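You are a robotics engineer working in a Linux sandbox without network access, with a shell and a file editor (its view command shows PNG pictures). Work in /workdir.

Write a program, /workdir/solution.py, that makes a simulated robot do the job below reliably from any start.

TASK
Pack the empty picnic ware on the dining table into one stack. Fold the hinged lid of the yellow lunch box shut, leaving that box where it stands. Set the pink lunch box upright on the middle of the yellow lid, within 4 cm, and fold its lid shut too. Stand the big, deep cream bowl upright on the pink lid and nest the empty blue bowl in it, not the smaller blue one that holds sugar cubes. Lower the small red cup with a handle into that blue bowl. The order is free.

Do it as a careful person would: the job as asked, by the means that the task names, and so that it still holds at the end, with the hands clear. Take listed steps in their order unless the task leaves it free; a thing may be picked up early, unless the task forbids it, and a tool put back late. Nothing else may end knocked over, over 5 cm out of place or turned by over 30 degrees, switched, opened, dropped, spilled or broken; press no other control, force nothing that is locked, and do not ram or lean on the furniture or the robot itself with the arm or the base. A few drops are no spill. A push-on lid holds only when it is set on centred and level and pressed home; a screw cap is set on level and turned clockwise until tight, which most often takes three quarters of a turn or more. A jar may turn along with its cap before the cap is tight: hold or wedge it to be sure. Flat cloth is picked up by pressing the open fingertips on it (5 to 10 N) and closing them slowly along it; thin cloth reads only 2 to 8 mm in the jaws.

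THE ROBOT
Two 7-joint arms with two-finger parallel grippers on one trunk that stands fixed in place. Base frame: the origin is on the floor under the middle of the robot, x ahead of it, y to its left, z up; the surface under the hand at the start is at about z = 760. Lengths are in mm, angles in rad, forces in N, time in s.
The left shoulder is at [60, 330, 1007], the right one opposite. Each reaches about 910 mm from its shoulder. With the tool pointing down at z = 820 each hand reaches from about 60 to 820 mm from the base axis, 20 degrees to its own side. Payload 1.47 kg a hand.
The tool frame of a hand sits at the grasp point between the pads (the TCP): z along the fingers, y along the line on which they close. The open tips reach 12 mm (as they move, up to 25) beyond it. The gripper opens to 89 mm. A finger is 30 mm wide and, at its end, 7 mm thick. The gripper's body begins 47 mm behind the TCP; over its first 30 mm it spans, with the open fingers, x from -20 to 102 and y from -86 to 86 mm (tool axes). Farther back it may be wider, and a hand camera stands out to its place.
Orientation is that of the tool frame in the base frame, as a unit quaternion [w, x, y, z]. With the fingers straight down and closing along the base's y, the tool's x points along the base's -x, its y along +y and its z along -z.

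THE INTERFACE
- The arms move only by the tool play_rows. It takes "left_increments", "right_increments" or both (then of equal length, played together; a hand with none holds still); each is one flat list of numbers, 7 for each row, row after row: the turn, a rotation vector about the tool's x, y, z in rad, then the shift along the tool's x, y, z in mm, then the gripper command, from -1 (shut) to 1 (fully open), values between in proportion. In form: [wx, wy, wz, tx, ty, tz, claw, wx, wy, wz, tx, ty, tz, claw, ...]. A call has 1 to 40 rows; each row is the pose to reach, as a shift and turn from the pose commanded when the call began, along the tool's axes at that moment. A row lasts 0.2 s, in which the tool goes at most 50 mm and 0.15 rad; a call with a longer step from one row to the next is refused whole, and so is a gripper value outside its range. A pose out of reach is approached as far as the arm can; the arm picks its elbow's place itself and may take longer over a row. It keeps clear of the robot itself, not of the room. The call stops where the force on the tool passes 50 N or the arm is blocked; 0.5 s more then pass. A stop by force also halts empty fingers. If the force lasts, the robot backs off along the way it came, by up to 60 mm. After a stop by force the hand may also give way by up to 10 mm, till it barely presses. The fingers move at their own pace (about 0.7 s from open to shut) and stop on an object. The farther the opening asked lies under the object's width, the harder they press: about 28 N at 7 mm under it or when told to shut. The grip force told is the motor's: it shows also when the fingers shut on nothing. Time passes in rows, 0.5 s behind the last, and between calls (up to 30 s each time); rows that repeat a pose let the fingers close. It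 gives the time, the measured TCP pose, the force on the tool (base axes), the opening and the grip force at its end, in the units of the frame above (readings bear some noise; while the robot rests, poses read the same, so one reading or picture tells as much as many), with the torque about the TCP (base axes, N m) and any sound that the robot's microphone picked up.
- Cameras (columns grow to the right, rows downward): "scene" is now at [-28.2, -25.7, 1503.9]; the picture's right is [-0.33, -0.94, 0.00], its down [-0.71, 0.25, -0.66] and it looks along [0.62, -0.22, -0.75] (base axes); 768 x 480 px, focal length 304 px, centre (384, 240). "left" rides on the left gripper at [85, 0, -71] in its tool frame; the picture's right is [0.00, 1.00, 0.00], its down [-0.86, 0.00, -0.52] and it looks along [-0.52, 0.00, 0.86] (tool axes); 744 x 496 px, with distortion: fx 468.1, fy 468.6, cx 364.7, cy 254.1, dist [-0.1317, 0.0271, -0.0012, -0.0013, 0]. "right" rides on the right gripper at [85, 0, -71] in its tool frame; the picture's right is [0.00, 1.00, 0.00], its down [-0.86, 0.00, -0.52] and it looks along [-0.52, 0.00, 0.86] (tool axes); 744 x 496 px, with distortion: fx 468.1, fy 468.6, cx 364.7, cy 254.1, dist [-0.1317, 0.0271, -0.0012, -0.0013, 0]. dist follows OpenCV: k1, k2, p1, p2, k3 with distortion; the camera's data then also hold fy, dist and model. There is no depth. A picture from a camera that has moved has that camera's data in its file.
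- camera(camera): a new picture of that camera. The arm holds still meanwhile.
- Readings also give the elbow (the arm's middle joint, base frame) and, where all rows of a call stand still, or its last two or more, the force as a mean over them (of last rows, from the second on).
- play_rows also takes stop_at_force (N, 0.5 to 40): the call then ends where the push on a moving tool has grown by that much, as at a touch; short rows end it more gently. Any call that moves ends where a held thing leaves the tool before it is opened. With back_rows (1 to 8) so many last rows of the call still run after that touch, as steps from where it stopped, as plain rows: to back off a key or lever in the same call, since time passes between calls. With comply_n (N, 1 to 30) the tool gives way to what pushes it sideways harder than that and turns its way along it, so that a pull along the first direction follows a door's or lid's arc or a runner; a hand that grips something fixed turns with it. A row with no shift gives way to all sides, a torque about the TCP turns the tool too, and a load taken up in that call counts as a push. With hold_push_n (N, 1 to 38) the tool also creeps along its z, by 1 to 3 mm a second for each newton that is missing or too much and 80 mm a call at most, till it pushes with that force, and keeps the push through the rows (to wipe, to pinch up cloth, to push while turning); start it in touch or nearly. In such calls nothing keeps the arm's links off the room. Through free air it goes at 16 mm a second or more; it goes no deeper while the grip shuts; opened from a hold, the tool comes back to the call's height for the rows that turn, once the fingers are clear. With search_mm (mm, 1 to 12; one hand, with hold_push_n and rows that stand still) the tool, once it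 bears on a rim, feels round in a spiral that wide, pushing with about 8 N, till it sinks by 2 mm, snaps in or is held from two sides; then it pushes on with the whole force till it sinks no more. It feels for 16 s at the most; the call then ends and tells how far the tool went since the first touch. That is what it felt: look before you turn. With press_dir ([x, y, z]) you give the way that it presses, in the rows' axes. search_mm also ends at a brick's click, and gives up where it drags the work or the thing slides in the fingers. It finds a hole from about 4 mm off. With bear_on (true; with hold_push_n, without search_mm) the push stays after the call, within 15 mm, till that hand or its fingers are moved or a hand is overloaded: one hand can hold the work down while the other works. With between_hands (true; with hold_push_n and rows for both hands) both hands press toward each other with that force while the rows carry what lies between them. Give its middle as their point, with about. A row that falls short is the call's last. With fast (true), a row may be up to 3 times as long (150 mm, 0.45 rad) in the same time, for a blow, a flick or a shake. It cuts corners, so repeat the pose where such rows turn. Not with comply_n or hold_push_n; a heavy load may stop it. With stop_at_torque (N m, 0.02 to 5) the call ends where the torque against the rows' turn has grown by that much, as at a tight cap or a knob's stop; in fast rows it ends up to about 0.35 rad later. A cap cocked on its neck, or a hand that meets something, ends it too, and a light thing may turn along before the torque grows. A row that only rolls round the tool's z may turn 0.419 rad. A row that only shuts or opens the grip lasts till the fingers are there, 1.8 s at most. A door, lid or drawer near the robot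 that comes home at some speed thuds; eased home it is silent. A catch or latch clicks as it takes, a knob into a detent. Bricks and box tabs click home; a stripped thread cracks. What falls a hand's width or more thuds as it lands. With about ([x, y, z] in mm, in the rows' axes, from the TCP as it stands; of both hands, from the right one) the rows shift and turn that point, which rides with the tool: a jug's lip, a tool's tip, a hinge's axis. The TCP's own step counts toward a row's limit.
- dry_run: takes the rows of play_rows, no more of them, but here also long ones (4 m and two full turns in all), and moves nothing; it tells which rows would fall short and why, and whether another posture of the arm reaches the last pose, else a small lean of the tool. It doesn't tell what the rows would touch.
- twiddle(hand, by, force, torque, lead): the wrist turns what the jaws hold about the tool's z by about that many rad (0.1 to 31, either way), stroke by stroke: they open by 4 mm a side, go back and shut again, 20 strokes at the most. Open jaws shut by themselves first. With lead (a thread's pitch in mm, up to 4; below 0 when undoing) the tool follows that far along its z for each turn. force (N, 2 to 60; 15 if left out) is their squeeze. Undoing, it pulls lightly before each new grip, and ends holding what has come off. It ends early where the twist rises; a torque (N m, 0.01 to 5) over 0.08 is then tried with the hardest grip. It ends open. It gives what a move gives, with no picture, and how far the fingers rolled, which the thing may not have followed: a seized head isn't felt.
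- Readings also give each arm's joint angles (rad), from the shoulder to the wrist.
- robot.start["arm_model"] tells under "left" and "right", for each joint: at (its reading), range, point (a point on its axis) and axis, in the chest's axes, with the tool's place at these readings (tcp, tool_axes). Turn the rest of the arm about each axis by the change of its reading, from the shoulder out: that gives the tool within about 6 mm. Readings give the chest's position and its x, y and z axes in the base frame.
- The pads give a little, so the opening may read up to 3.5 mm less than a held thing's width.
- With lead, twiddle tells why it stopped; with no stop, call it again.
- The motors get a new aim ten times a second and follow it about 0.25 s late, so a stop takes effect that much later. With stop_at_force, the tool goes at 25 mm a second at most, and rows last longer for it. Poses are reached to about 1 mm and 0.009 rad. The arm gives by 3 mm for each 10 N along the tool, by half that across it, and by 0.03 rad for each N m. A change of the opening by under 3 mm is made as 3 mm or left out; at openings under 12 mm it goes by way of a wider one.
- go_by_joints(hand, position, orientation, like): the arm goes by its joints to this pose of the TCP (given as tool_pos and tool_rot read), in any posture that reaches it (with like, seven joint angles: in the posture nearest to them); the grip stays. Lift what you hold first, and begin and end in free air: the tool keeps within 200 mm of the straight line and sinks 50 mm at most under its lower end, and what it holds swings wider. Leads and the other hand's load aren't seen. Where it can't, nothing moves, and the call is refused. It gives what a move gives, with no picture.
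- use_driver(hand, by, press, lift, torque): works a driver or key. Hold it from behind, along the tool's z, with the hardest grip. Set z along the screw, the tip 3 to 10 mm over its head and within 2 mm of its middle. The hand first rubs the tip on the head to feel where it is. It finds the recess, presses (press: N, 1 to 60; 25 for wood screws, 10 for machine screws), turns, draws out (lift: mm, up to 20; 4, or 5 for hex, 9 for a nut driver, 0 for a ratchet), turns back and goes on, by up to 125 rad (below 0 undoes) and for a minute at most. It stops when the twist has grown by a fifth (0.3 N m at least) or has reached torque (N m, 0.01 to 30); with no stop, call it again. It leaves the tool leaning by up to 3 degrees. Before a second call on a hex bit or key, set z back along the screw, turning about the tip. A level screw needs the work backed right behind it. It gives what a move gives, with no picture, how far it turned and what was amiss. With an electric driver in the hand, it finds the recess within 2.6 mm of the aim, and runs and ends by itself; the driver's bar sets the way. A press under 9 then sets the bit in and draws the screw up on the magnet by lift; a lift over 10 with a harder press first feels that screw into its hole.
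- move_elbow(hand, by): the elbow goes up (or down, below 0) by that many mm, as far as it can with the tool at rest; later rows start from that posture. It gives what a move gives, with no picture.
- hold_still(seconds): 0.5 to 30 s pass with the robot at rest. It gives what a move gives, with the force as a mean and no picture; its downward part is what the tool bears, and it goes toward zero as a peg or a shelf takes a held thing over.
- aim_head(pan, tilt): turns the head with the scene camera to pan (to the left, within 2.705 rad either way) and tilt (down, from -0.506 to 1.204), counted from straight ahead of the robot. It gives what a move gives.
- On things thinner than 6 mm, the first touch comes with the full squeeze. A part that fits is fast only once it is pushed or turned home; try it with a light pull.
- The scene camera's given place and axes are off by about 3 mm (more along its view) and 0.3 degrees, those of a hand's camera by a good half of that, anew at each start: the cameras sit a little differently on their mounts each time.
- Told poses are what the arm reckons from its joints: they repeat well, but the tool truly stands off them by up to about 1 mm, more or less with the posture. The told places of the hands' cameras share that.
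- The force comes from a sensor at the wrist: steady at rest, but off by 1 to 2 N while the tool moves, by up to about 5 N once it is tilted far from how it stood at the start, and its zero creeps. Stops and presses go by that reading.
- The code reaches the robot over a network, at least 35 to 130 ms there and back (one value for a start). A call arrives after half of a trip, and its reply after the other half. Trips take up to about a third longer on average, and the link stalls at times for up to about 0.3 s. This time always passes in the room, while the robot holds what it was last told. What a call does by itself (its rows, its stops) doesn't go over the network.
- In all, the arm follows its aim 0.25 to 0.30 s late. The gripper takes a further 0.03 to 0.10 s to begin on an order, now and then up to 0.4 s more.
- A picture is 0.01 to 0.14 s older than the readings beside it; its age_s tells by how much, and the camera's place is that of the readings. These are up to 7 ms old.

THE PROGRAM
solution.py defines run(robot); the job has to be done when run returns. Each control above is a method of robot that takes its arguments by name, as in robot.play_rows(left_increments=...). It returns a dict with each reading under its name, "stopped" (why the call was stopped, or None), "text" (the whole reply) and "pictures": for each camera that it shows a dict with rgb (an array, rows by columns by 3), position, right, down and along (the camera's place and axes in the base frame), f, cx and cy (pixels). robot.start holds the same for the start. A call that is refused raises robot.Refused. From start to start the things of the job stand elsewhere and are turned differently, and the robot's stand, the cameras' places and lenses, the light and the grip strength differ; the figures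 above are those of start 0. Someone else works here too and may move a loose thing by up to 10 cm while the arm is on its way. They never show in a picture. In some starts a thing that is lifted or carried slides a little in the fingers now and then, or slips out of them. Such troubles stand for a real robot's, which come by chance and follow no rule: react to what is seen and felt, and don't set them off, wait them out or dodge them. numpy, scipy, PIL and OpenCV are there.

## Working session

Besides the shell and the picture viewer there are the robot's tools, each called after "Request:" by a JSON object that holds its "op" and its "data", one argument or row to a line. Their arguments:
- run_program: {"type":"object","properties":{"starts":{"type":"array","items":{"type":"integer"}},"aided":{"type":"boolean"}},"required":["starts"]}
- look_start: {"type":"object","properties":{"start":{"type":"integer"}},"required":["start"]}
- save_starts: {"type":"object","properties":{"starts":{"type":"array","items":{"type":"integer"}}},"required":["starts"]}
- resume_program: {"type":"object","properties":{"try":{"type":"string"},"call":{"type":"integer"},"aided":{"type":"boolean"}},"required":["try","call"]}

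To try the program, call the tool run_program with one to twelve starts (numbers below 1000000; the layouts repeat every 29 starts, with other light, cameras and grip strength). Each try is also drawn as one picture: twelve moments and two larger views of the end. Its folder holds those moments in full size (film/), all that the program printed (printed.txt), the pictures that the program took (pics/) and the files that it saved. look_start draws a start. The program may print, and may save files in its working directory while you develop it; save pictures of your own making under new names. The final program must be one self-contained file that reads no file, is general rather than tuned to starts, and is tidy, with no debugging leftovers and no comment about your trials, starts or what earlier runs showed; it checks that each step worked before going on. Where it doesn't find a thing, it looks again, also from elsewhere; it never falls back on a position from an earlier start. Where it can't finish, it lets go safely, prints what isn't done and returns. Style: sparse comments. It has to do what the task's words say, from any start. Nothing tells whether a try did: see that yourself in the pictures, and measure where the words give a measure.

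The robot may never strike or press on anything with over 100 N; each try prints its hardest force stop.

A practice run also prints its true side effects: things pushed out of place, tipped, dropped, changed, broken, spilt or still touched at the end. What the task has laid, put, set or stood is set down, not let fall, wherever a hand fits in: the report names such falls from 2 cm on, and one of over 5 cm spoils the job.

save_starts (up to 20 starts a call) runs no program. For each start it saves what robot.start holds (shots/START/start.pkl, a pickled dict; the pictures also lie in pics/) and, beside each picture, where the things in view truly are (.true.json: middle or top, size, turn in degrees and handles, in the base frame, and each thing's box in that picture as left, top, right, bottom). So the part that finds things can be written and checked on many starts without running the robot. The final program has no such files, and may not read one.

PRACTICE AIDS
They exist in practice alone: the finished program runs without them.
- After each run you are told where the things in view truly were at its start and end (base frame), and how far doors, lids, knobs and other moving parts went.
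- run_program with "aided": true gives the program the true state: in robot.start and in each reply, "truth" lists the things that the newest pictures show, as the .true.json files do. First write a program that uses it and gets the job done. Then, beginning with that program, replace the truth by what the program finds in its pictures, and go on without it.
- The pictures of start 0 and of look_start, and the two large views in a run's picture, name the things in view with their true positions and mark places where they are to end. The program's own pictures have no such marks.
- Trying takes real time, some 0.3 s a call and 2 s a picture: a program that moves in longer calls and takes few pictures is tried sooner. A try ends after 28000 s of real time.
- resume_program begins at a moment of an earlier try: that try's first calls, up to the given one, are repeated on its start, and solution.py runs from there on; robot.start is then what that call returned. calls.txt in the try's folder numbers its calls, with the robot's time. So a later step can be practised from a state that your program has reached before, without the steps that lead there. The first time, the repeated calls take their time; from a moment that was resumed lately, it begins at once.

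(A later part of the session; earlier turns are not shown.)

```bash
cd /workdir; mkdir -p dev view; cat > dev/summ.py <<'E'
import json,glob,pickle,sys
import numpy as np
for s in range(40):
    th={}
    for c in ('scene','left','right'):
        for t in json.load(open(f'shots/{s}/pics/000_{c}.true.json'))['things']: th[t['name']]=t
    d=pickle.load(open(f'shots/{s}/start.pkl','rb'))
    print('==',s,'L',d['left_tool_pos'],'R',d['right_tool_pos'],d['text'].split('\n')[-1], d['pictures']['scene']['f'],d['pictures']['left']['f'], d['pictures']['left']['rgb'].shape)
    for n,t in th.items():
        if 'pivot' in t: print('   ',n,'pivot',t['pivot'],'axis',t['axis'],'now',t['now'],'h',t['handles'],'c',t['centre'])
        else: print('   ',n,t['centre'],t.get('size'),t.get('yaw'),t.get('foot_top_z'),t.get('handles',''))
E
python3 dev/summ.py
```

```text
== 0 L [384.9, 68.4, 1216.8] R [340.3, -194.6, 1221.5] head pan, tilt: [-0.333, 0.85] 304.4 468.1 (496, 744, 3)
    lunch box lid pivot [419.0, -200.0, 804.0] axis [0.0, -1.0, 0.0] now 105.0 h [[376.0, -200.0, 941.0]] c [378.0, -200.0, 870.0]
    lunch box [396.0, 32.0, 781.0] [210.0, 138.0, 43.0] -176.0 [760.0, 803.0] 
    second lunch box lid pivot [401.0, -39.0, 804.0] axis [1.0, 0.08, 0.0] now 102.5 h [[404.0, -75.0, 943.0]] c [404.0, -76.0, 872.0]
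    mixing bowl [696.0, -302.0, 795.0] [170.0, 166.0, 71.0] 3.0 [760.0, 831.0] 
    soup bowl [699.0, 16.0, 791.0] [150.0, 146.0, 61.0] -53.0 [760.0, 821.0] 
    coffee cup [753.0, 194.0, 788.0] [95.0, 57.0, 55.0] 63.0 [760.0, 815.0] [[772.0, 230.0, 791.0]]
== 1 L [341.9, 191.7, 1201.9] R [361.5, -149.8, 1183.0] head pan, tilt: [0.138, 0.97] 374.6 468.1 (496, 744, 3)
    lunch box lid pivot [319.0, -200.0, 804.0] axis [0.0, -1.0, 0.0] now 105.0 h [[276.0, -200.0, 941.0]] c [278.0, -200.0, 870.0]
    lunch box [390.0, -200.0, 781.0] [210.0, 138.0, 43.0] 90.0 [760.0, 803.0] 
    second lunch box lid pivot [277.0, 222.0, 804.0] axis [0.92, -0.4, 0.0] now 105.0 h [[260.0, 183.0, 941.0]] c [261.0, 184.0, 870.0]
    mixing bowl [575.0, -165.0, 795.0] [170.0, 166.0, 71.0] 171.0 [760.0, 831.0] 
    soup bowl [571.0, 37.0, 791.0] [150.0, 146.0, 61.0] 97.0 [760.0, 821.0] 
    coffee cup [578.0, 251.0, 788.0] [95.0, 57.0, 55.0] 93.0 [760.0, 815.0] [[575.0, 291.0, 791.0]]
== 2 L [340.5, 193.9, 1178.6] R [481.1, -90.5, 1141.5] head pan, tilt: [-0.129, 1.014] 346.6 468.1 (496, 744, 3)
    lunch box lid pivot [369.0, -100.0, 804.0] axis [0.0, -1.0, 0.0] now 105.0 h [[326.0, -100.0, 941.0]] c [328.0, -100.0, 870.0]
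    lunch box [440.0, -100.0, 781.0] [210.0, 138.0, 43.0] 90.0 [760.0, 803.0] 
    second lunch box lid pivot [462.0, 158.0, 804.0] axis [0.89, 0.46, 0.0] now 105.0 h [[482.0, 120.0, 941.0]] c [481.0, 122.0, 870.0]
    mixing bowl [660.0, -214.0, 795.0] [170.0, 166.0, 71.0] -79.0 [760.0, 831.0] 
    soup bowl [684.0, 157.0, 791.0] [150.0, 146.0, 61.0] -94.0 [760.0, 821.0] 
    coffee cup [646.0, 326.0, 788.0] [95.0, 57.0, 55.0] -149.0 [760.0, 815.0] [[612.0, 305.0, 791.0]]
== 3 L [393.8, 244.3, 1172.3] R [380.4, -92.3, 1197.6] head pan, tilt: [0.124, 0.979] 311.8 468.1 (496, 744, 3)
    lunch box lid pivot [319.0, -150.0, 804.0] axis [0.0, -1.0, 0.0] now 105.0 h [[276.0, -150.0, 941.0]] c [278.0, -150.0, 870.0]
    lunch box [390.0, -150.0, 781.0] [210.0, 138.0, 43.0] 90.0 [760.0, 803.0] 
    second lunch box lid pivot [368.0, 200.0, 804.0] axis [0.95, -0.32, 0.0] now 105.0 h [[355.0, 159.0, 941.0]] c [355.0, 161.0, 870.0]
    mixing bowl [600.0, -180.0, 795.0] [170.0, 166.0, 71.0] 90.0 [760.0, 831.0] 
    soup bowl [675.0, 43.0, 791.0] [150.0, 146.0, 61.0] -104.0 [760.0, 821.0] 
    coffee cup [617.0, 201.0, 788.0] [95.0, 57.0, 55.0] 145.0 [760.0, 815.0] [[583.0, 224.0, 791.0]]
    soda siphon stand gas button [830.0, 220.0, 1170.0] None None None [[830.0, 220.0, 1174.0]]
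    soda stand head [830.0, 220.0, 1145.0] None None None [[771.0, 220.0, 1147.0]]
    nutcracker lever pivot [580.0, 664.0, 818.0] axis [1.0, 0.0, 0.0] now 0.0 h [[580.0, 535.0, 1002.0]] c [580.0, 579.0, 939.0]
== 4 L [364.7, 142.2, 1225.0] R [328.9, -211.3, 1195.8] head pan, tilt: [0.173, 0.859] 305.6 468.1 (496, 744, 3)
    lunch box lid pivot [369.0, -200.0, 804.0] axis [0.0, -1.0, 0.0] now 105.0 h [[326.0, -200.0, 941.0]] c [328.0, -200.0, 870.0]
    lunch box [440.0, -200.0, 781.0] [210.0, 138.0, 43.0] 90.0 [760.0, 803.0] 
    second lunch box lid pivot [336.0, 42.0, 804.0] axis [0.45, -0.89, 0.0] now 105.0 h [[297.0, 23.0, 941.0]] c [299.0, 24.0, 870.0]
    mixing bowl [662.0, -261.0, 795.0] [170.0, 166.0, 71.0] -173.0 [760.0, 831.0] 
    soup bowl [667.0, 31.0, 791.0] [150.0, 146.0, 61.0] -77.0 [760.0, 821.0] 
    coffee cup [751.0, 190.0, 788.0] [95.0, 57.0, 55.0] 107.0 [760.0, 815.0] [[739.0, 229.0, 791.0]]
== 5 L [312.4, 235.3, 1191.2] R [382.9, -83.4, 1139.0] head pan, tilt: [0.239, 0.89] 339.3 468.1 (496, 744, 3)
    lunch box lid pivot [319.0, -100.0, 804.0] axis [0.0, -1.0, 0.0] now 105.0 h [[276.0, -100.0, 941.0]] c [278.0, -100.0, 870.0]
    lunch box [390.0, -100.0, 781.0] [210.0, 138.0, 43.0] 90.0 [760.0, 803.0] 
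    second lunch box lid pivot [347.0, 338.0, 804.0] axis [-0.76, 0.65, 0.0] now 105.0 h [[375.0, 371.0, 941.0]] c [373.0, 369.0, 870.0]
    mixing bowl [586.0, -97.0, 795.0] [170.0, 166.0, 71.0] -117.0 [760.0, 831.0] 
    soup bowl [593.0, 133.0, 791.0] [150.0, 146.0, 61.0] -88.0 [760.0, 821.0] 
    coffee cup [710.0, 279.0, 788.0] [95.0, 57.0, 55.0] 97.0 [760.0, 815.0] [[705.0, 320.0, 791.0]]
== 6 L [358.6, 156.5, 1136.8] R [327.2, -329.4, 1136.8] head pan, tilt: [0.012, 0.913] 294.9 468.1 (496, 744, 3)
    lunch box lid pivot [319.0, -150.0, 804.0] axis [0.0, -1.0, 0.0] now 105.0 h [[276.0, -150.0, 941.0]] c [278.0, -150.0, 870.0]
    lunch box [390.0, -150.0, 781.0] [210.0, 138.0, 43.0] 90.0 [760.0, 803.0] 
    second lunch box lid pivot [324.0, 280.0, 804.0] axis [-0.88, -0.48, 0.0] now 105.0 h [[303.0, 317.0, 941.0]] c [304.0, 315.0, 870.0]
    mixing bowl [598.0, -263.0, 795.0] [170.0, 166.0, 71.0] -160.0 [760.0, 831.0] 
    soup bowl [584.0, 101.0, 791.0] [150.0, 146.0, 61.0] 176.0 [760.0, 821.0] 
    coffee cup [621.0, 310.0, 788.0] [95.0, 57.0, 55.0] 137.0 [760.0, 815.0] [[592.0, 337.0, 791.0]]
    music box lid pivot [622.0, -480.0, 838.0] axis [0.0, 1.0, 0.0] now -0.0 h [[508.0, -480.0, 840.0]] c [568.0, -480.0, 840.0]
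== 7 L [315.8, 230.9, 1215.2] R [386.5, -60.4, 1223.2] head pan, tilt: [0.244, 1.052] 319.8 468.1 (496, 744, 3)
    lunch box lid pivot [369.0, -150.0, 804.0] axis [0.0, -1.0, 0.0] now 105.0 h [[326.0, -150.0, 941.0]] c [328.0, -150.0, 870.0]
    lunch box [361.0, 316.0, 781.0] [210.0, 138.0, 43.0] -19.0 [760.0, 803.0] 
    second lunch box lid pivot [384.0, 383.0, 804.0] axis [-0.94, 0.33, 0.0] now 105.0 h [[398.0, 423.0, 941.0]] c [398.0, 422.0, 870.0]
    mixing bowl [649.0, -266.0, 795.0] [170.0, 166.0, 71.0] -76.0 [760.0, 831.0] 
    soup bowl [715.0, 137.0, 791.0] [150.0, 146.0, 61.0] -95.0 [760.0, 821.0] 
    coffee cup [706.0, 317.0, 788.0] [95.0, 57.0, 55.0] -174.0 [760.0, 815.0] [[666.0, 313.0, 791.0]]
== 8 L [352.7, 170.3, 1206.8] R [372.0, -122.1, 1138.8] head pan, tilt: [0.154, 1.059] 339.8 468.1 (496, 744, 3)
    lunch box lid pivot [369.0, -150.0, 804.0] axis [0.0, -1.0, 0.0] now 105.0 h [[326.0, -150.0, 941.0]] c [328.0, -150.0, 870.0]
    lunch box [440.0, -150.0, 781.0] [210.0, 138.0, 43.0] 90.0 [760.0, 803.0] 
    second lunch box lid pivot [506.0, 187.0, 804.0] axis [-0.13, 0.99, 0.0] now 105.0 h [[549.0, 193.0, 941.0]] c [547.0, 192.0, 870.0]
    mixing bowl [642.0, -207.0, 795.0] [170.0, 166.0, 71.0] -89.0 [760.0, 831.0] 
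    soup bowl [648.0, 86.0, 791.0] [150.0, 146.0, 61.0] 160.0 [760.0, 821.0] 
    coffee cup [719.0, 273.0, 788.0] [95.0, 57.0, 55.0] 139.0 [760.0, 815.0] [[689.0, 300.0, 791.0]]
== 9 L [386.7, 60.0, 1169.9] R [336.6, -200.5, 1205.3] head pan, tilt: [-0.412, 0.883] 351.8 468.1 (496, 744, 3)
    lunch box lid pivot [369.0, -200.0, 804.0] axis [0.0, -1.0, 0.0] now 105.0 h [[326.0, -200.0, 941.0]] c [328.0, -200.0, 870.0]
    lunch box [440.0, -200.0, 781.0] [210.0, 138.0, 43.0] 90.0 [760.0, 803.0] 
    second lunch box lid pivot [395.0, -43.0, 804.0] axis [1.0, 0.07, 0.0] now 99.3 h [[397.0, -72.0, 945.0]] c [397.0, -77.0, 874.0]
    mixing bowl [631.0, -248.0, 795.0] [170.0, 166.0, 71.0] -8.0 [760.0, 831.0] 
    soup bowl [634.0, -8.0, 791.0] [150.0, 146.0, 61.0] -116.0 [760.0, 821.0] 
    coffee cup [719.0, 172.0, 788.0] [95.0, 57.0, 55.0] 16.0 [760.0, 815.0] [[758.0, 183.0, 791.0]]
== 10 L [339.5, 195.6, 1238.3] R [549.9, -329.6, 1096.2] head pan, tilt: [0.127, 1.012] 361.5 468.1 (496, 744, 3)
    lunch box lid pivot [419.0, -100.0, 804.0] axis [0.0, -1.0, 0.0] now 105.0 h [[376.0, -100.0, 941.0]] c [378.0, -100.0, 870.0]
    lunch box [490.0, -100.0, 781.0] [210.0, 138.0, 43.0] 90.0 [760.0, 803.0] 
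    second lunch box lid pivot [328.0, 173.0, 804.0] axis [-0.19, -0.98, 0.0] now 105.0 h [[286.0, 181.0, 941.0]] c [288.0, 181.0, 870.0]
    mixing bowl [682.0, -214.0, 795.0] [170.0, 166.0, 71.0] -173.0 [760.0, 831.0] 
    soup bowl [697.0, 125.0, 791.0] [150.0, 146.0, 61.0] 59.0 [760.0, 821.0] 
    coffee cup [797.0, 410.0, 788.0] [95.0, 57.0, 55.0] 163.0 [760.0, 815.0] [[759.0, 422.0, 791.0]]
    music box lid pivot [722.0, -430.0, 838.0] axis [0.0, 1.0, 0.0] now -0.0 h [[608.0, -430.0, 840.0]] c [668.0, -430.0, 840.0]
    music box crank pivot [680.0, -501.0, 805.0] axis [0.0, 1.0, 0.0] now 0.0 h [[680.0, -539.0, 777.0]] c [680.0, -457.0, 800.0]
    music box [670.0, -430.0, 797.0] [140.0, 100.0, 75.0] -90.0 [760.0, 835.0] 
    tea glass [850.0, -420.0, 803.0] [58.0, 57.0, 86.0] 90.0 [760.0, 846.0] 
    coffee mill crank pivot [890.0, -123.0, 903.0] axis [0.0, 1.0, 0.0] now 0.0 h [[890.0, -207.0, 833.0]] c [890.0, -183.0, 861.0]
    coffee bean jar [870.0, -270.0, 810.0] [74.0, 74.0, 100.0] -90.0 [760.0, 860.0] 
== 11 L [347.8, 180.7, 1207.9] R [367.2, -136.1, 1201.5] head pan, tilt: [0.197, 1.056] 308.8 468.1 (496, 744, 3)
    lunch box lid pivot [319.0, -100.0, 804.0] axis [0.0, -1.0, 0.0] now 105.0 h [[276.0, -100.0, 941.0]] c [278.0, -100.0, 870.0]
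    lunch box [390.0, -100.0, 781.0] [210.0, 138.0, 43.0] 90.0 [760.0, 803.0] 
    second lunch box lid pivot [259.0, 139.0, 804.0] axis [0.4, -0.92, 0.0] now 105.0 h [[220.0, 121.0, 941.0]] c [222.0, 122.0, 870.0]
    mixing bowl [599.0, -224.0, 795.0] [170.0, 166.0, 71.0] 13.0 [760.0, 831.0] 
    soup bowl [642.0, 115.0, 791.0] [150.0, 146.0, 61.0] 34.0 [760.0, 821.0] 
    coffee cup [680.0, 308.0, 788.0] [95.0, 57.0, 55.0] -55.0 [760.0, 815.0] [[703.0, 275.0, 791.0]]
== 12 L [363.9, 144.3, 1192.8] R [336.6, -200.0, 1150.9] head pan, tilt: [-0.033, 1.045] 361.0 468.1 (496, 744, 3)
    lunch box lid pivot [319.0, -200.0, 804.0] axis [0.0, -1.0, 0.0] now 105.0 h [[276.0, -200.0, 941.0]] c [278.0, -200.0, 870.0]
    lunch box [390.0, -200.0, 781.0] [210.0, 138.0, 43.0] 90.0 [760.0, 803.0] 
    second lunch box lid pivot [314.0, 63.0, 804.0] axis [0.9, -0.43, 0.0] now 105.0 h [[295.0, 25.0, 941.0]] c [296.0, 26.0, 870.0]
    mixing bowl [578.0, -210.0, 795.0] [170.0, 166.0, 71.0] 83.0 [760.0, 831.0] 
    soup bowl [636.0, 19.0, 791.0] [150.0, 146.0, 61.0] -48.0 [760.0, 821.0] 
    coffee cup [676.0, 200.0, 788.0] [95.0, 57.0, 55.0] 121.0 [760.0, 815.0] [[656.0, 235.0, 791.0]]
== 13 L [331.2, 209.2, 1177.3] R [378.6, -99.4, 1178.5] head pan, tilt: [-0.045, 0.867] 385.4 468.1 (496, 744, 3)
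    lunch box lid pivot [369.0, -150.0, 804.0] axis [0.0, -1.0, 0.0] now 105.0 h [[326.0, -150.0, 941.0]] c [328.0, -150.0, 870.0]
    lunch box [440.0, -150.0, 781.0] [210.0, 138.0, 43.0] 90.0 [760.0, 803.0] 
    second lunch box lid pivot [515.0, 224.0, 804.0] axis [0.3, 0.95, 0.0] now 105.0 h [[556.0, 211.0, 941.0]] c [554.0, 211.0, 870.0]
    mixing bowl [643.0, -124.0, 795.0] [170.0, 166.0, 71.0] 0.0 [760.0, 831.0] 
    soup bowl [675.0, 102.0, 791.0] [150.0, 146.0, 61.0] -179.0 [760.0, 821.0] 
    coffee cup [652.0, 307.0, 788.0] [95.0, 57.0, 55.0] -26.0 [760.0, 815.0] [[688.0, 289.0, 791.0]]
== 14 L [335.5, 202.5, 1225.3] R [378.7, -99.7, 1169.5] head pan, tilt: [0.073, 0.785] 396.8 468.1 (496, 744, 3)
    lunch box lid pivot [419.0, -150.0, 804.0] axis [0.0, -1.0, 0.0] now 105.0 h [[376.0, -150.0, 941.0]] c [378.0, -150.0, 870.0]
    lunch box [490.0, -150.0, 781.0] [210.0, 138.0, 43.0] 90.0 [760.0, 803.0] 
    second lunch box lid pivot [476.0, 200.0, 804.0] axis [0.9, 0.44, 0.0] now 105.0 h [[495.0, 162.0, 941.0]] c [494.0, 164.0, 870.0]
    mixing bowl [670.0, -182.0, 795.0] [170.0, 166.0, 71.0] 92.0 [760.0, 831.0] 
    soup bowl [681.0, 6.0, 791.0] [150.0, 146.0, 61.0] 82.0 [760.0, 821.0] 
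    coffee cup [769.0, 196.0, 788.0] [95.0, 57.0, 55.0] 167.0 [760.0, 815.0] [[730.0, 205.0, 791.0]]
== 15 L [331.4, 209.0, 1173.5] R [367.5, -135.0, 1215.4] head pan, tilt: [0.344, 1.038] 333.6 468.1 (496, 744, 3)
    lunch box lid pivot [319.0, -150.0, 804.0] axis [0.0, -1.0, 0.0] now 105.0 h [[276.0, -150.0, 941.0]] c [278.0, -150.0, 870.0]
    lunch box [390.0, -150.0, 781.0] [210.0, 138.0, 43.0] 90.0 [760.0, 803.0] 
    second lunch box lid pivot [384.0, 357.0, 804.0] axis [-0.52, 0.85, 0.0] now 105.0 h [[420.0, 379.0, 941.0]] c [418.0, 378.0, 870.0]
    mixing bowl [577.0, -252.0, 795.0] [170.0, 166.0, 71.0] 179.0 [760.0, 831.0] 
    soup bowl [590.0, 11.0, 791.0] [150.0, 146.0, 61.0] 102.0 [760.0, 821.0] 
    coffee cup [605.0, 234.0, 788.0] [95.0, 57.0, 55.0] -136.0 [760.0, 815.0] [[576.0, 206.0, 791.0]]
== 16 L [360.3, 153.5, 1216.3] R [351.0, -174.4, 1207.2] head pan, tilt: [-0.152, 1.042] 310.7 468.1 (496, 744, 3)
    lunch box lid pivot [319.0, -150.0, 804.0] axis [0.0, -1.0, 0.0] now 105.0 h [[276.0, -150.0, 941.0]] c [278.0, -150.0, 870.0]
    lunch box [390.0, -150.0, 781.0] [210.0, 138.0, 43.0] 90.0 [760.0, 803.0] 
    second lunch box lid pivot [386.0, 69.0, 804.0] axis [0.94, 0.34, 0.0] now 105.0 h [[401.0, 29.0, 941.0]] c [400.0, 31.0, 870.0]
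    mixing bowl [587.0, -258.0, 795.0] [170.0, 166.0, 71.0] -113.0 [760.0, 831.0] 
    soup bowl [582.0, 38.0, 791.0] [150.0, 146.0, 61.0] -176.0 [760.0, 821.0] 
    coffee cup [675.0, 254.0, 788.0] [95.0, 57.0, 55.0] -151.0 [760.0, 815.0] [[639.0, 235.0, 791.0]]
== 17 L [353.2, 168.7, 1168.2] R [358.2, -157.0, 1172.7] head pan, tilt: [-0.25, 0.942] 301.4 468.1 (496, 744, 3)
    lunch box lid pivot [419.0, -150.0, 804.0] axis [0.0, -1.0, 0.0] now 105.0 h [[376.0, -150.0, 941.0]] c [378.0, -150.0, 870.0]
    lunch box [490.0, -150.0, 781.0] [210.0, 138.0, 43.0] 90.0 [760.0, 803.0] 
    second lunch box lid pivot [435.0, 76.0, 804.0] axis [0.89, 0.46, 0.0] now 105.0 h [[454.0, 38.0, 941.0]] c [453.0, 40.0, 870.0]
    mixing bowl [689.0, -268.0, 795.0] [170.0, 166.0, 71.0] 58.0 [760.0, 831.0] 
    soup bowl [651.0, 13.0, 791.0] [150.0, 146.0, 61.0] 91.0 [760.0, 821.0] 
    coffee cup [725.0, 212.0, 788.0] [95.0, 57.0, 55.0] -129.0 [760.0, 815.0] [[700.0, 181.0, 791.0]]
== 18 L [347.4, 180.7, 1188.2] R [378.7, -99.3, 1207.5] head pan, tilt: [0.171, 0.99] 381.1 468.1 (496, 744, 3)
    lunch box lid pivot [369.0, -150.0, 804.0] axis [0.0, -1.0, 0.0] now 105.0 h [[326.0, -150.0, 941.0]] c [328.0, -150.0, 870.0]
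    lunch box [440.0, -150.0, 781.0] [210.0, 138.0, 43.0] 90.0 [760.0, 803.0] 
    second lunch box lid pivot [397.0, 365.0, 804.0] axis [-0.95, 0.31, 0.0] now 105.0 h [[410.0, 405.0, 941.0]] c [409.0, 403.0, 870.0]
    mixing bowl [632.0, -238.0, 795.0] [170.0, 166.0, 71.0] -19.0 [760.0, 831.0] 
    soup bowl [622.0, 28.0, 791.0] [150.0, 146.0, 61.0] -22.0 [760.0, 821.0] 
    coffee cup [660.0, 216.0, 788.0] [95.0, 57.0, 55.0] 67.0 [760.0, 815.0] [[676.0, 253.0, 791.0]]
== 19 L [360.9, 152.0, 1235.0] R [367.2, -134.4, 1201.8] head pan, tilt: [-0.194, 1.054] 370.3 468.1 (496, 744, 3)
    lunch box lid pivot [369.0, -150.0, 804.0] axis [0.0, -1.0, 0.0] now 105.0 h [[326.0, -150.0, 941.0]] c [328.0, -150.0, 870.0]
    lunch box [440.0, -150.0, 781.0] [210.0, 138.0, 43.0] 90.0 [760.0, 803.0] 
< truncated lines 147-155 >
... 166.0, 71.0] 106.0 [760.0, 831.0] 
    soup bowl [758.0, 9.0, 791.0] [150.0, 146.0, 61.0] 97.0 [760.0, 821.0] 
    coffee cup [710.0, 242.0, 788.0] [95.0, 57.0, 55.0] -15.0 [760.0, 815.0] [[749.0, 231.0, 791.0]]
== 21 L [349.2, 177.0, 1199.6] R [383.2, -79.6, 1190.3] head pan, tilt: [0.305, 0.927] 364.1 468.1 (496, 744, 3)
    lunch box lid pivot [319.0, -100.0, 804.0] axis [0.0, -1.0, 0.0] now 105.0 h [[276.0, -100.0, 941.0]] c [278.0, -100.0, 870.0]
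    lunch box [390.0, -100.0, 781.0] [210.0, 138.0, 43.0] 90.0 [760.0, 803.0] 
    second lunch box lid pivot [302.0, 270.0, 804.0] axis [-0.02, -1.0, 0.0] now 105.0 h [[259.0, 271.0, 941.0]] c [261.0, 271.0, 870.0]
    mixing bowl [579.0, -232.0, 795.0] [170.0, 166.0, 71.0] -170.0 [760.0, 831.0] 
    soup bowl [647.0, 116.0, 791.0] [150.0, 146.0, 61.0] 60.0 [760.0, 821.0] 
    coffee cup [515.0, 315.0, 788.0] [95.0, 57.0, 55.0] -127.0 [760.0, 815.0] [[491.0, 283.0, 791.0]]
== 22 L [351.6, 172.6, 1141.2] R [371.2, -123.7, 1162.6] head pan, tilt: [0.358, 1.075] 363.1 468.1 (496, 744, 3)
    lunch box lid pivot [369.0, -150.0, 804.0] axis [0.0, -1.0, 0.0] now 105.0 h [[326.0, -150.0, 941.0]] c [328.0, -150.0, 870.0]
    lunch box [440.0, -150.0, 781.0] [210.0, 138.0, 43.0] 90.0 [760.0, 803.0] 
    second lunch box lid pivot [282.0, 295.0, 804.0] axis [0.29, -0.96, 0.0] now 105.0 h [[241.0, 283.0, 941.0]] c [243.0, 284.0, 870.0]
    mixing bowl [628.0, -209.0, 795.0] [170.0, 166.0, 71.0] 174.0 [760.0, 831.0] 
    soup bowl [727.0, 40.0, 791.0] [150.0, 146.0, 61.0] -79.0 [760.0, 821.0] 
    coffee cup [697.0, 243.0, 788.0] [95.0, 57.0, 55.0] -32.0 [760.0, 815.0] [[731.0, 222.0, 791.0]]
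== 23 L [412.7, 209.6, 1134.4] R [351.4, -172.0, 1166.7] head pan, tilt: [-0.206, 1.148] 307.7 468.1 (496, 744, 3)
    lunch box lid pivot [319.0, -150.0, 804.0] axis [0.0, -1.0, 0.0] now 105.0 h [[276.0, -150.0, 941.0]] c [278.0, -150.0, 870.0]
    lunch box [390.0, -150.0, 781.0] [210.0, 138.0, 43.0] 90.0 [760.0, 803.0] 
    second lunch box lid pivot [273.0, 101.0, 804.0] axis [-0.04, -1.0, 0.0] now 105.0 h [[230.0, 102.0, 941.0]] c [232.0, 102.0, 870.0]
    mixing bowl [572.0, -199.0, 795.0] [170.0, 166.0, 71.0] -5.0 [760.0, 831.0] 
    soup bowl [575.0, 59.0, 791.0] [150.0, 146.0, 61.0] 32.0 [760.0, 821.0] 
    coffee cup [795.0, 373.0, 788.0] [95.0, 57.0, 55.0] 15.0 [760.0, 815.0] [[834.0, 383.0, 791.0]]
    soda stand head [830.0, 220.0, 1145.0] None None None [[771.0, 220.0, 1147.0]]
    nutcracker lever pivot [580.0, 664.0, 818.0] axis [1.0, 0.0, 0.0] now 0.0 h [[580.0, 535.0, 1002.0]] c [580.0, 579.0, 939.0]
== 24 L [367.6, 134.8, 1219.1] R [365.2, -142.3, 1199.4] head pan, tilt: [-0.175, 0.946] 335.2 468.1 (496, 744, 3)
    lunch box lid pivot [369.0, -150.0, 804.0] axis [0.0, -1.0, 0.0] now 105.0 h [[326.0, -150.0, 941.0]] c [328.0, -150.0, 870.0]
    lunch box [440.0, -150.0, 781.0] [210.0, 138.0, 43.0] 90.0 [760.0, 803.0] 
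    second lunch box lid pivot [257.0, 118.0, 804.0] axis [-0.23, -0.97, 0.0] now 105.0 h [[215.0, 128.0, 941.0]] c [217.0, 128.0, 870.0]
    mixing bowl [641.0, -230.0, 795.0] [170.0, 166.0, 71.0] -121.0 [760.0, 831.0] 
    soup bowl [646.0, 100.0, 791.0] [150.0, 146.0, 61.0] -55.0 [760.0, 821.0] 
    coffee cup [772.0, 353.0, 788.0] [95.0, 57.0, 55.0] 7.0 [760.0, 815.0] [[812.0, 358.0, 791.0]]
== 25 L [328.7, 212.3, 1211.3] R [360.8, -152.0, 1233.6] head pan, tilt: [0.257, 1.084] 374.6 468.1 (496, 744, 3)
    lunch box lid pivot [319.0, -150.0, 804.0] axis [0.0, -1.0, 0.0] now 105.0 h [[276.0, -150.0, 941.0]] c [278.0, -150.0, 870.0]
    lunch box [298.0, 217.0, 781.0] [210.0, 138.0, 43.0] 73.0 [760.0, 803.0] 
    second lunch box lid pivot [230.0, 237.0, 804.0] axis [-0.29, -0.96, 0.0] now 105.0 h [[189.0, 250.0, 941.0]] c [191.0, 249.0, 870.0]
    mixing bowl [578.0, -244.0, 795.0] [170.0, 166.0, 71.0] -163.0 [760.0, 831.0] 
    soup bowl [628.0, 80.0, 791.0] [150.0, 146.0, 61.0] -23.0 [760.0, 821.0] 
    coffee cup [472.0, 331.0, 788.0] [95.0, 57.0, 55.0] 169.0 [760.0, 815.0] [[432.0, 338.0, 791.0]]
== 26 L [376.1, 109.0, 1207.6] R [334.3, -203.1, 1170.3] head pan, tilt: [-0.26, 0.867] 362.4 468.1 (496, 744, 3)
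    lunch box lid pivot [369.0, -200.0, 804.0] axis [0.0, -1.0, 0.0] now 105.0 h [[326.0, -200.0, 941.0]] c [328.0, -200.0, 870.0]
    lunch box [440.0, -200.0, 781.0] [210.0, 138.0, 43.0] 90.0 [760.0, 803.0] 
    second lunch box lid pivot [328.0, 102.0, 804.0] axis [-0.09, -1.0, 0.0] now 105.0 h [[286.0, 105.0, 941.0]] c [288.0, 105.0, 870.0]
    mixing bowl [658.0, -209.0, 795.0] [170.0, 166.0, 71.0] -7.0 [760.0, 831.0] 
    soup bowl [711.0, 37.0, 791.0] [150.0, 146.0, 61.0] -1.0 [760.0, 821.0] 
    coffee cup [698.0, 183.0, 788.0] [95.0, 57.0, 55.0] 40.0 [760.0, 815.0] [[729.0, 209.0, 791.0]]
== 27 L [349.6, 176.3, 1225.8] R [375.3, -113.0, 1239.3] head pan, tilt: [-0.225, 0.899] 344.3 468.1 (496, 744, 3)
    lunch box lid pivot [369.0, -150.0, 804.0] axis [0.0, -1.0, 0.0] now 105.0 h [[326.0, -150.0, 941.0]] c [328.0, -150.0, 870.0]
    lunch box [338.0, 142.0, 781.0] [210.0, 138.0, 43.0] -140.0 [760.0, 803.0] 
    second lunch box lid pivot [383.0, 87.0, 804.0] axis [0.77, 0.64, 0.0] now 105.0 h [[411.0, 55.0, 941.0]] c [410.0, 56.0, 870.0]
    mixing bowl [655.0, -150.0, 795.0] [170.0, 166.0, 71.0] 77.0 [760.0, 831.0] 
    soup bowl [653.0, 65.0, 791.0] [150.0, 146.0, 61.0] 74.0 [760.0, 821.0] 
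    coffee cup [602.0, 260.0, 788.0] [95.0, 57.0, 55.0] 23.0 [760.0, 815.0] [[639.0, 277.0, 791.0]]
== 28 L [368.5, 133.0, 1149.3] R [355.6, -164.3, 1212.4] head pan, tilt: [0.147, 0.801] 348.2 468.1 (496, 744, 3)
    lunch box lid pivot [369.0, -200.0, 804.0] axis [0.0, -1.0, 0.0] now 105.0 h [[326.0, -200.0, 941.0]] c [328.0, -200.0, 870.0]
    lunch box [378.0, 258.0, 781.0] [210.0, 138.0, 43.0] -14.0 [760.0, 803.0] 
    second lunch box lid pivot [395.0, 327.0, 804.0] axis [-0.97, 0.23, 0.0] now 105.0 h [[405.0, 369.0, 941.0]] c [404.0, 367.0, 870.0]
    mixing bowl [628.0, -291.0, 795.0] [170.0, 166.0, 71.0] 79.0 [760.0, 831.0] 
    soup bowl [638.0, 14.0, 791.0] [150.0, 146.0, 61.0] 129.0 [760.0, 821.0] 
    coffee cup [833.0, 283.0, 788.0] [95.0, 57.0, 55.0] 179.0 [760.0, 815.0] [[793.0, 284.0, 791.0]]
== 29 L [377.2, 103.6, 1233.5] R [345.1, -184.4, 1193.2] head pan, tilt: [0.079, 1.002] 393.3 468.1 (496, 744, 3)
    lunch box lid pivot [419.0, -200.0, 804.0] axis [0.0, -1.0, 0.0] now 105.0 h [[376.0, -200.0, 941.0]] c [378.0, -200.0, 870.0]
    lunch box [490.0, -200.0, 781.0] [210.0, 138.0, 43.0] 90.0 [760.0, 803.0] 
    second lunch box lid pivot [401.0, -39.0, 804.0] axis [1.0, 0.08, 0.0] now 102.5 h [[404.0, -75.0, 943.0]] c [404.0, -76.0, 872.0]
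    mixing bowl [696.0, -302.0, 795.0] [170.0, 166.0, 71.0] 3.0 [760.0, 831.0] 
    soup bowl [699.0, 16.0, 791.0] [150.0, 146.0, 61.0] -53.0 [760.0, 821.0] 
    coffee cup [753.0, 194.0, 788.0] [95.0, 57.0, 55.0] 63.0 [760.0, 815.0] [[772.0, 230.0, 791.0]]
== 30 L [351.8, 172.0, 1137.0] R [370.4, -124.7, 1193.4] head pan, tilt: [-0.045, 1.042] 395.7 468.1 (496, 744, 3)
    lunch box lid pivot [319.0, -200.0, 804.0] axis [0.0, -1.0, 0.0] now 105.0 h [[276.0, -200.0, 941.0]] c [278.0, -200.0, 870.0]
    lunch box [390.0, -200.0, 781.0] [210.0, 138.0, 43.0] 90.0 [760.0, 803.0] 
    second lunch box lid pivot [277.0, 222.0, 804.0] axis [0.92, -0.4, 0.0] now 105.0 h [[260.0, 182.0, 941.0]] c [261.0, 184.0, 870.0]
    mixing bowl [575.0, -165.0, 795.0] [170.0, 166.0, 71.0] 171.0 [760.0, 831.0] 
    soup bowl [571.0, 37.0, 791.0] [150.0, 146.0, 61.0] 97.0 [760.0, 821.0] 
    coffee cup [578.0, 251.0, 788.0] [95.0, 57.0, 55.0] 93.0 [760.0, 815.0] [[576.0, 291.0, 791.0]]
== 31 L [346.0, 183.7, 1146.3] R [384.5, -74.3, 1224.8] head pan, tilt: [0.272, 0.979] 339.1 468.1 (496, 744, 3)
    lunch box lid pivot [369.0, -100.0, 804.0] axis [0.0, -1.0, 0.0] now 105.0 h [[326.0, -100.0, 941.0]] c [328.0, -100.0, 870.0]
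    lunch box [429.0, 221.0, 781.0] [210.0, 138.0, 43.0] -152.0 [760.0, 803.0] 
    second lunch box lid pivot [462.0, 158.0, 804.0] axis [0.89, 0.46, 0.0] now 105.0 h [[482.0, 120.0, 941.0]] c [481.0, 122.0, 870.0]
    mixing bowl [660.0, -214.0, 795.0] [170.0, 166.0, 71.0] -79.0 [760.0, 831.0] 
    soup bowl [684.0, 157.0, 791.0] [150.0, 146.0, 61.0] -94.0 [760.0, 821.0] 
    coffee cup [646.0, 326.0, 788.0] [95.0, 57.0, 55.0] -149.0 [760.0, 815.0] [[612.0, 305.0, 791.0]]
== 32 L [339.9, 194.6, 1172.9] R [373.0, -118.7, 1153.2] head pan, tilt: [-0.093, 0.874] 375.2 468.1 (496, 744, 3)
    lunch box lid pivot [319.0, -150.0, 804.0] axis [0.0, -1.0, 0.0] now 105.0 h [[276.0, -150.0, 941.0]] c [278.0, -150.0, 870.0]
    lunch box [390.0, -150.0, 781.0] [210.0, 138.0, 43.0] 90.0 [760.0, 803.0] 
    second lunch box lid pivot [368.0, 200.0, 804.0] axis [0.95, -0.32, 0.0] now 105.0 h [[355.0, 159.0, 941.0]] c [355.0, 161.0, 870.0]
    mixing bowl [600.0, -180.0, 795.0] [170.0, 166.0, 71.0] 90.0 [760.0, 831.0] 
    soup bowl [675.0, 43.0, 791.0] [150.0, 146.0, 61.0] -104.0 [760.0, 821.0] 
    coffee cup [617.0, 201.0, 788.0] [95.0, 57.0, 55.0] 145.0 [760.0, 815.0] [[583.0, 224.0, 791.0]]
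== 33 L [377.2, 105.1, 1144.5] R [350.3, -175.2, 1240.1] head pan, tilt: [-0.195, 1.026] 288.2 468.1 (496, 744, 3)
    lunch box lid pivot [369.0, -200.0, 804.0] axis [0.0, -1.0, 0.0] now 105.0 h [[326.0, -200.0, 941.0]] c [328.0, -200.0, 870.0]
    lunch box [399.0, 74.0, 781.0] [210.0, 138.0, 43.0] 117.0 [760.0, 803.0] 
    second lunch box lid pivot [336.0, 42.0, 804.0] axis [0.45, -0.89, 0.0] now 105.0 h [[297.0, 23.0, 941.0]] c [299.0, 24.0, 870.0]
    mixing bowl [662.0, -261.0, 795.0] [170.0, 166.0, 71.0] -173.0 [760.0, 831.0] 
    soup bowl [667.0, 31.0, 791.0] [150.0, 146.0, 61.0] -77.0 [760.0, 821.0] 
    coffee cup [751.0, 190.0, 788.0] [95.0, 57.0, 55.0] 107.0 [760.0, 815.0] [[739.0, 229.0, 791.0]]
== 34 L [334.6, 203.1, 1160.2] R [378.1, -102.0, 1232.2] head pan, tilt: [0.141, 0.935] 289.3 468.1 (496, 744, 3)
    lunch box lid pivot [319.0, -100.0, 804.0] axis [0.0, -1.0, 0.0] now 105.0 h [[276.0, -100.0, 941.0]] c [278.0, -100.0, 870.0]
    lunch box [301.0, 284.0, 781.0] [210.0, 138.0, 43.0] -40.0 [760.0, 803.0] 
    second lunch box lid pivot [347.0, 338.0, 804.0] axis [-0.76, 0.65, 0.0] now 105.0 h [[375.0, 371.0, 941.0]] c [373.0, 369.0, 870.0]
    mixing bowl [586.0, -97.0, 795.0] [170.0, 166.0, 71.0] -117.0 [760.0, 831.0] 
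    soup bowl [593.0, 133.0, 791.0] [150.0, 146.0, 61.0] -88.0 [760.0, 821.0] 
    coffee cup [710.0, 279.0, 788.0] [95.0, 57.0, 55.0] 97.0 [760.0, 815.0] [[705.0, 320.0, 791.0]]
== 35 L [345.0, 185.5, 1213.3] R [549.8, -330.1, 1096.4] head pan, tilt: [0.281, 0.918] 336.6 468.1 (496, 744, 3)
    lunch box lid pivot [319.0, -150.0, 804.0] axis [0.0, -1.0, 0.0] now 105.0 h [[276.0, -150.0, 941.0]] c [278.0, -150.0, 870.0]
    lunch box [390.0, -150.0, 781.0] [210.0, 138.0, 43.0] 90.0 [760.0, 803.0] 
    second lunch box lid pivot [324.0, 280.0, 804.0] axis [-0.88, -0.48, 0.0] now 105.0 h [[303.0, 317.0, 941.0]] c [304.0, 315.0, 870.0]
    mixing bowl [598.0, -263.0, 795.0] [170.0, 166.0, 71.0] -160.0 [760.0, 831.0] 
    soup bowl [584.0, 101.0, 791.0] [150.0, 146.0, 61.0] 176.0 [760.0, 821.0] 
    coffee cup [621.0, 310.0, 788.0] [95.0, 57.0, 55.0] 137.0 [760.0, 815.0] [[592.0, 337.0, 791.0]]
    music box lid pivot [622.0, -480.0, 838.0] axis [0.0, 1.0, 0.0] now -0.0 h [[508.0, -480.0, 840.0]] c [568.0, -480.0, 840.0]
    music box crank pivot [580.0, -551.0, 805.0] axis [0.0, 1.0, 0.0] now 0.0 h [[580.0, -589.0, 777.0]] c [580.0, -507.0, 800.0]
    music box [570.0, -480.0, 797.0] [140.0, 100.0, 75.0] -90.0 [760.0, 835.0] 
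    coffee mill crank pivot [790.0, -173.0, 903.0] axis [0.0, 1.0, 0.0] now 0.0 h [[790.0, -257.0, 833.0]] c [790.0, -233.0, 861.0]
    coffee bean jar [770.0, -320.0, 810.0] [74.0, 74.0, 100.0] -90.0 [760.0, 860.0] 
    tea glass [750.0, -570.0, 803.0] [58.0, 57.0, 86.0] 90.0 [760.0, 846.0] 
    coffee mill [802.0, -140.0, 878.0] [150.0, 165.0, 235.0] -90.0 [760.0, 995.0] 
    metronome weight [745.0, -670.0, 893.0] None None None [[744.0, -670.0, 893.0]]
== 36 L [331.6, 207.7, 1159.2] R [381.6, -89.3, 1184.9] head pan, tilt: [0.082, 0.853] 317.2 468.1 (496, 744, 3)
    lunch box lid pivot [369.0, -150.0, 804.0] axis [0.0, -1.0, 0.0] now 105.0 h [[326.0, -150.0, 941.0]] c [328.0, -150.0, 870.0]
    lunch box [440.0, -150.0, 781.0] [210.0, 138.0, 43.0] 90.0 [760.0, 803.0] 
    second lunch box lid pivot [384.0, 383.0, 804.0] axis [-0.94, 0.33, 0.0] now 105.0 h [[398.0, 424.0, 941.0]] c [398.0, 422.0, 870.0]
    mixing bowl [649.0, -266.0, 795.0] [170.0, 166.0, 71.0] -76.0 [760.0, 831.0] 
    soup bowl [715.0, 137.0, 791.0] [150.0, 146.0, 61.0] -95.0 [760.0, 821.0] 
    coffee cup [706.0, 317.0, 788.0] [95.0, 57.0, 55.0] -174.0 [760.0, 815.0] [[666.0, 313.0, 791.0]]
== 37 L [403.1, 227.3, 1176.9] R [377.6, -105.1, 1226.3] head pan, tilt: [0.218, 1.031] 313.0 468.1 (496, 744, 3)
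    lunch box lid pivot [369.0, -150.0, 804.0] axis [0.0, -1.0, 0.0] now 105.0 h [[326.0, -150.0, 941.0]] c [328.0, -150.0, 870.0]
    lunch box [436.0, 178.0, 781.0] [210.0, 138.0, 43.0] -83.0 [760.0, 803.0] 
    second lunch box lid pivot [506.0, 187.0, 804.0] axis [-0.13, 0.99, 0.0] now 105.0 h [[549.0, 193.0, 941.0]] c [547.0, 192.0, 870.0]
    mixing bowl [642.0, -207.0, 795.0] [170.0, 166.0, 71.0] -89.0 [760.0, 831.0] 
    soup bowl [648.0, 86.0, 791.0] [150.0, 146.0, 61.0] 160.0 [760.0, 821.0] 
    coffee cup [719.0, 273.0, 788.0] [95.0, 57.0, 55.0] 139.0 [760.0, 815.0] [[689.0, 300.0, 791.0]]
== 38 L [386.5, 62.8, 1178.8] R [341.1, -192.3, 1175.8] head pan, tilt: [-0.307, 0.908] 320.2 468.1 (496, 744, 3)
    lunch box lid pivot [369.0, -200.0, 804.0] axis [0.0, -1.0, 0.0] now 105.0 h [[326.0, -200.0, 941.0]] c [328.0, -200.0, 870.0]
    lunch box [440.0, -200.0, 781.0] [210.0, 138.0, 43.0] 90.0 [760.0, 803.0] 
    second lunch box lid pivot [395.0, -43.0, 804.0] axis [1.0, 0.07, 0.0] now 99.3 h [[397.0, -72.0, 945.0]] c [397.0, -77.0, 874.0]
    mixing bowl [631.0, -248.0, 795.0] [170.0, 166.0, 71.0] -8.0 [760.0, 831.0] 
    soup bowl [634.0, -8.0, 791.0] [150.0, 146.0, 61.0] -116.0 [760.0, 821.0] 
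    coffee cup [719.0, 172.0, 788.0] [95.0, 57.0, 55.0] 16.0 [760.0, 815.0] [[758.0, 183.0, 791.0]]
== 39 L [327.2, 214.8, 1184.1] R [327.1, -330.0, 1184.0] head pan, tilt: [0.286, 0.942] 387.0 468.1 (496, 744, 3)
    lunch box lid pivot [419.0, -100.0, 804.0] axis [0.0, -1.0, 0.0] now 105.0 h [[376.0, -100.0, 941.0]] c [378.0, -100.0, 870.0]
    lunch box [398.0, 160.0, 781.0] [210.0, 138.0, 43.0] 79.0 [760.0, 803.0] 
    second lunch box lid pivot [328.0, 173.0, 804.0] axis [-0.19, -0.98, 0.0] now 105.0 h [[286.0, 181.0, 941.0]] c [288.0, 181.0, 870.0]
    mixing bowl [682.0, -214.0, 795.0] [170.0, 166.0, 71.0] -173.0 [760.0, 831.0] 
    soup bowl [697.0, 125.0, 791.0] [150.0, 146.0, 61.0] 59.0 [760.0, 821.0] 
    coffee cup [797.0, 410.0, 788.0] [95.0, 57.0, 55.0] 163.0 [760.0, 815.0] [[759.0, 422.0, 791.0]]
```

```bash
cd /workdir; cat > dev/mont.py <<'E'
import sys,cv2,numpy as np
def mont(files,out,cols=2,scale=1.0,labels=None):
    ims=[]
    for i,f in enumerate(files):
        im=cv2.imread(f) if isinstance(f,str) else f.copy()
        im=cv2.resize(im,None,fx=scale,fy=scale,interpolation=cv2.INTER_AREA if scale<1 else cv2.INTER_CUBIC)
        lab=labels[i] if labels else (f[-40:] if isinstance(f,str) else str(i))
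        cv2.putText(im,lab,(5,18),0,0.55,(0,0,0),3);cv2.putText(im,lab,(5,18),0,0.55,(0,255,255),1)
        ims.append(im)
    H=max(i.shape[0] for i in ims);W=max(i.shape[1] for i in ims)
    rows=(len(ims)+cols-1)//cols
    M=np.zeros((rows*H,cols*W,3),np.uint8)
    for k,i in enumerate(ims): M[k//cols*H:k//cols*H+i.shape[0],k%cols*W:k%cols*W+i.shape[1]]=i
    cv2.imwrite(out,M)
if __name__=='__main__':
    mont(sys.argv[4:],sys.argv[1],int(sys.argv[2]),float(sys.argv[3]))
E
python3 dev/mont.py view/a.png 3 0.85 shots/{1,2,3,4,5,6,7,8,9}/pics/000_scene.png
```

```text
(no output)
```

View /workdir/view/a.png

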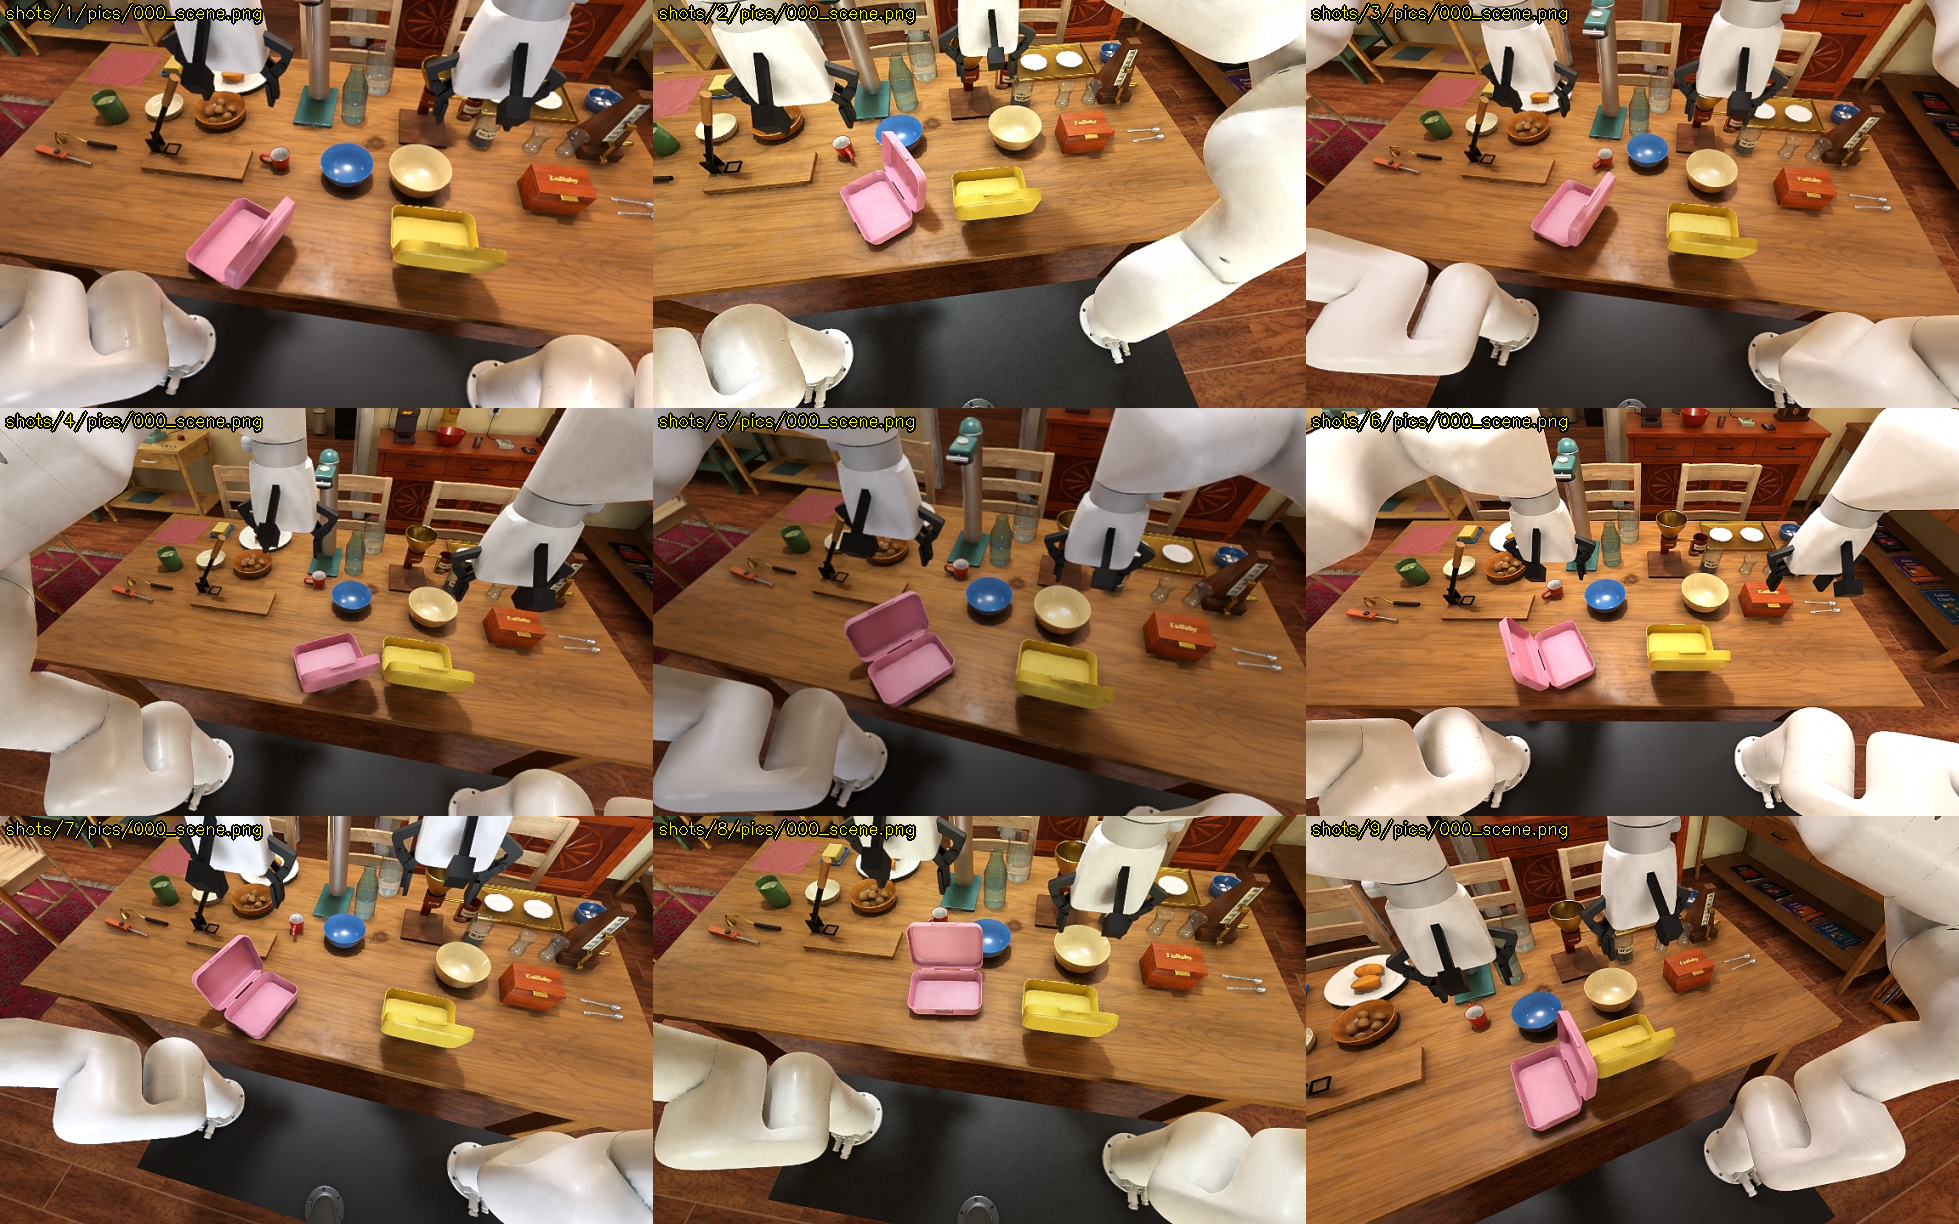

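```bash
cd /workdir; python3 dev/mont.py view/a.png 3 0.85 shots/{3,9,23,28,21,25}/pics/000_left.png shots/{3,9,35}/pics/000_right.png
```

```text
(no output)
```

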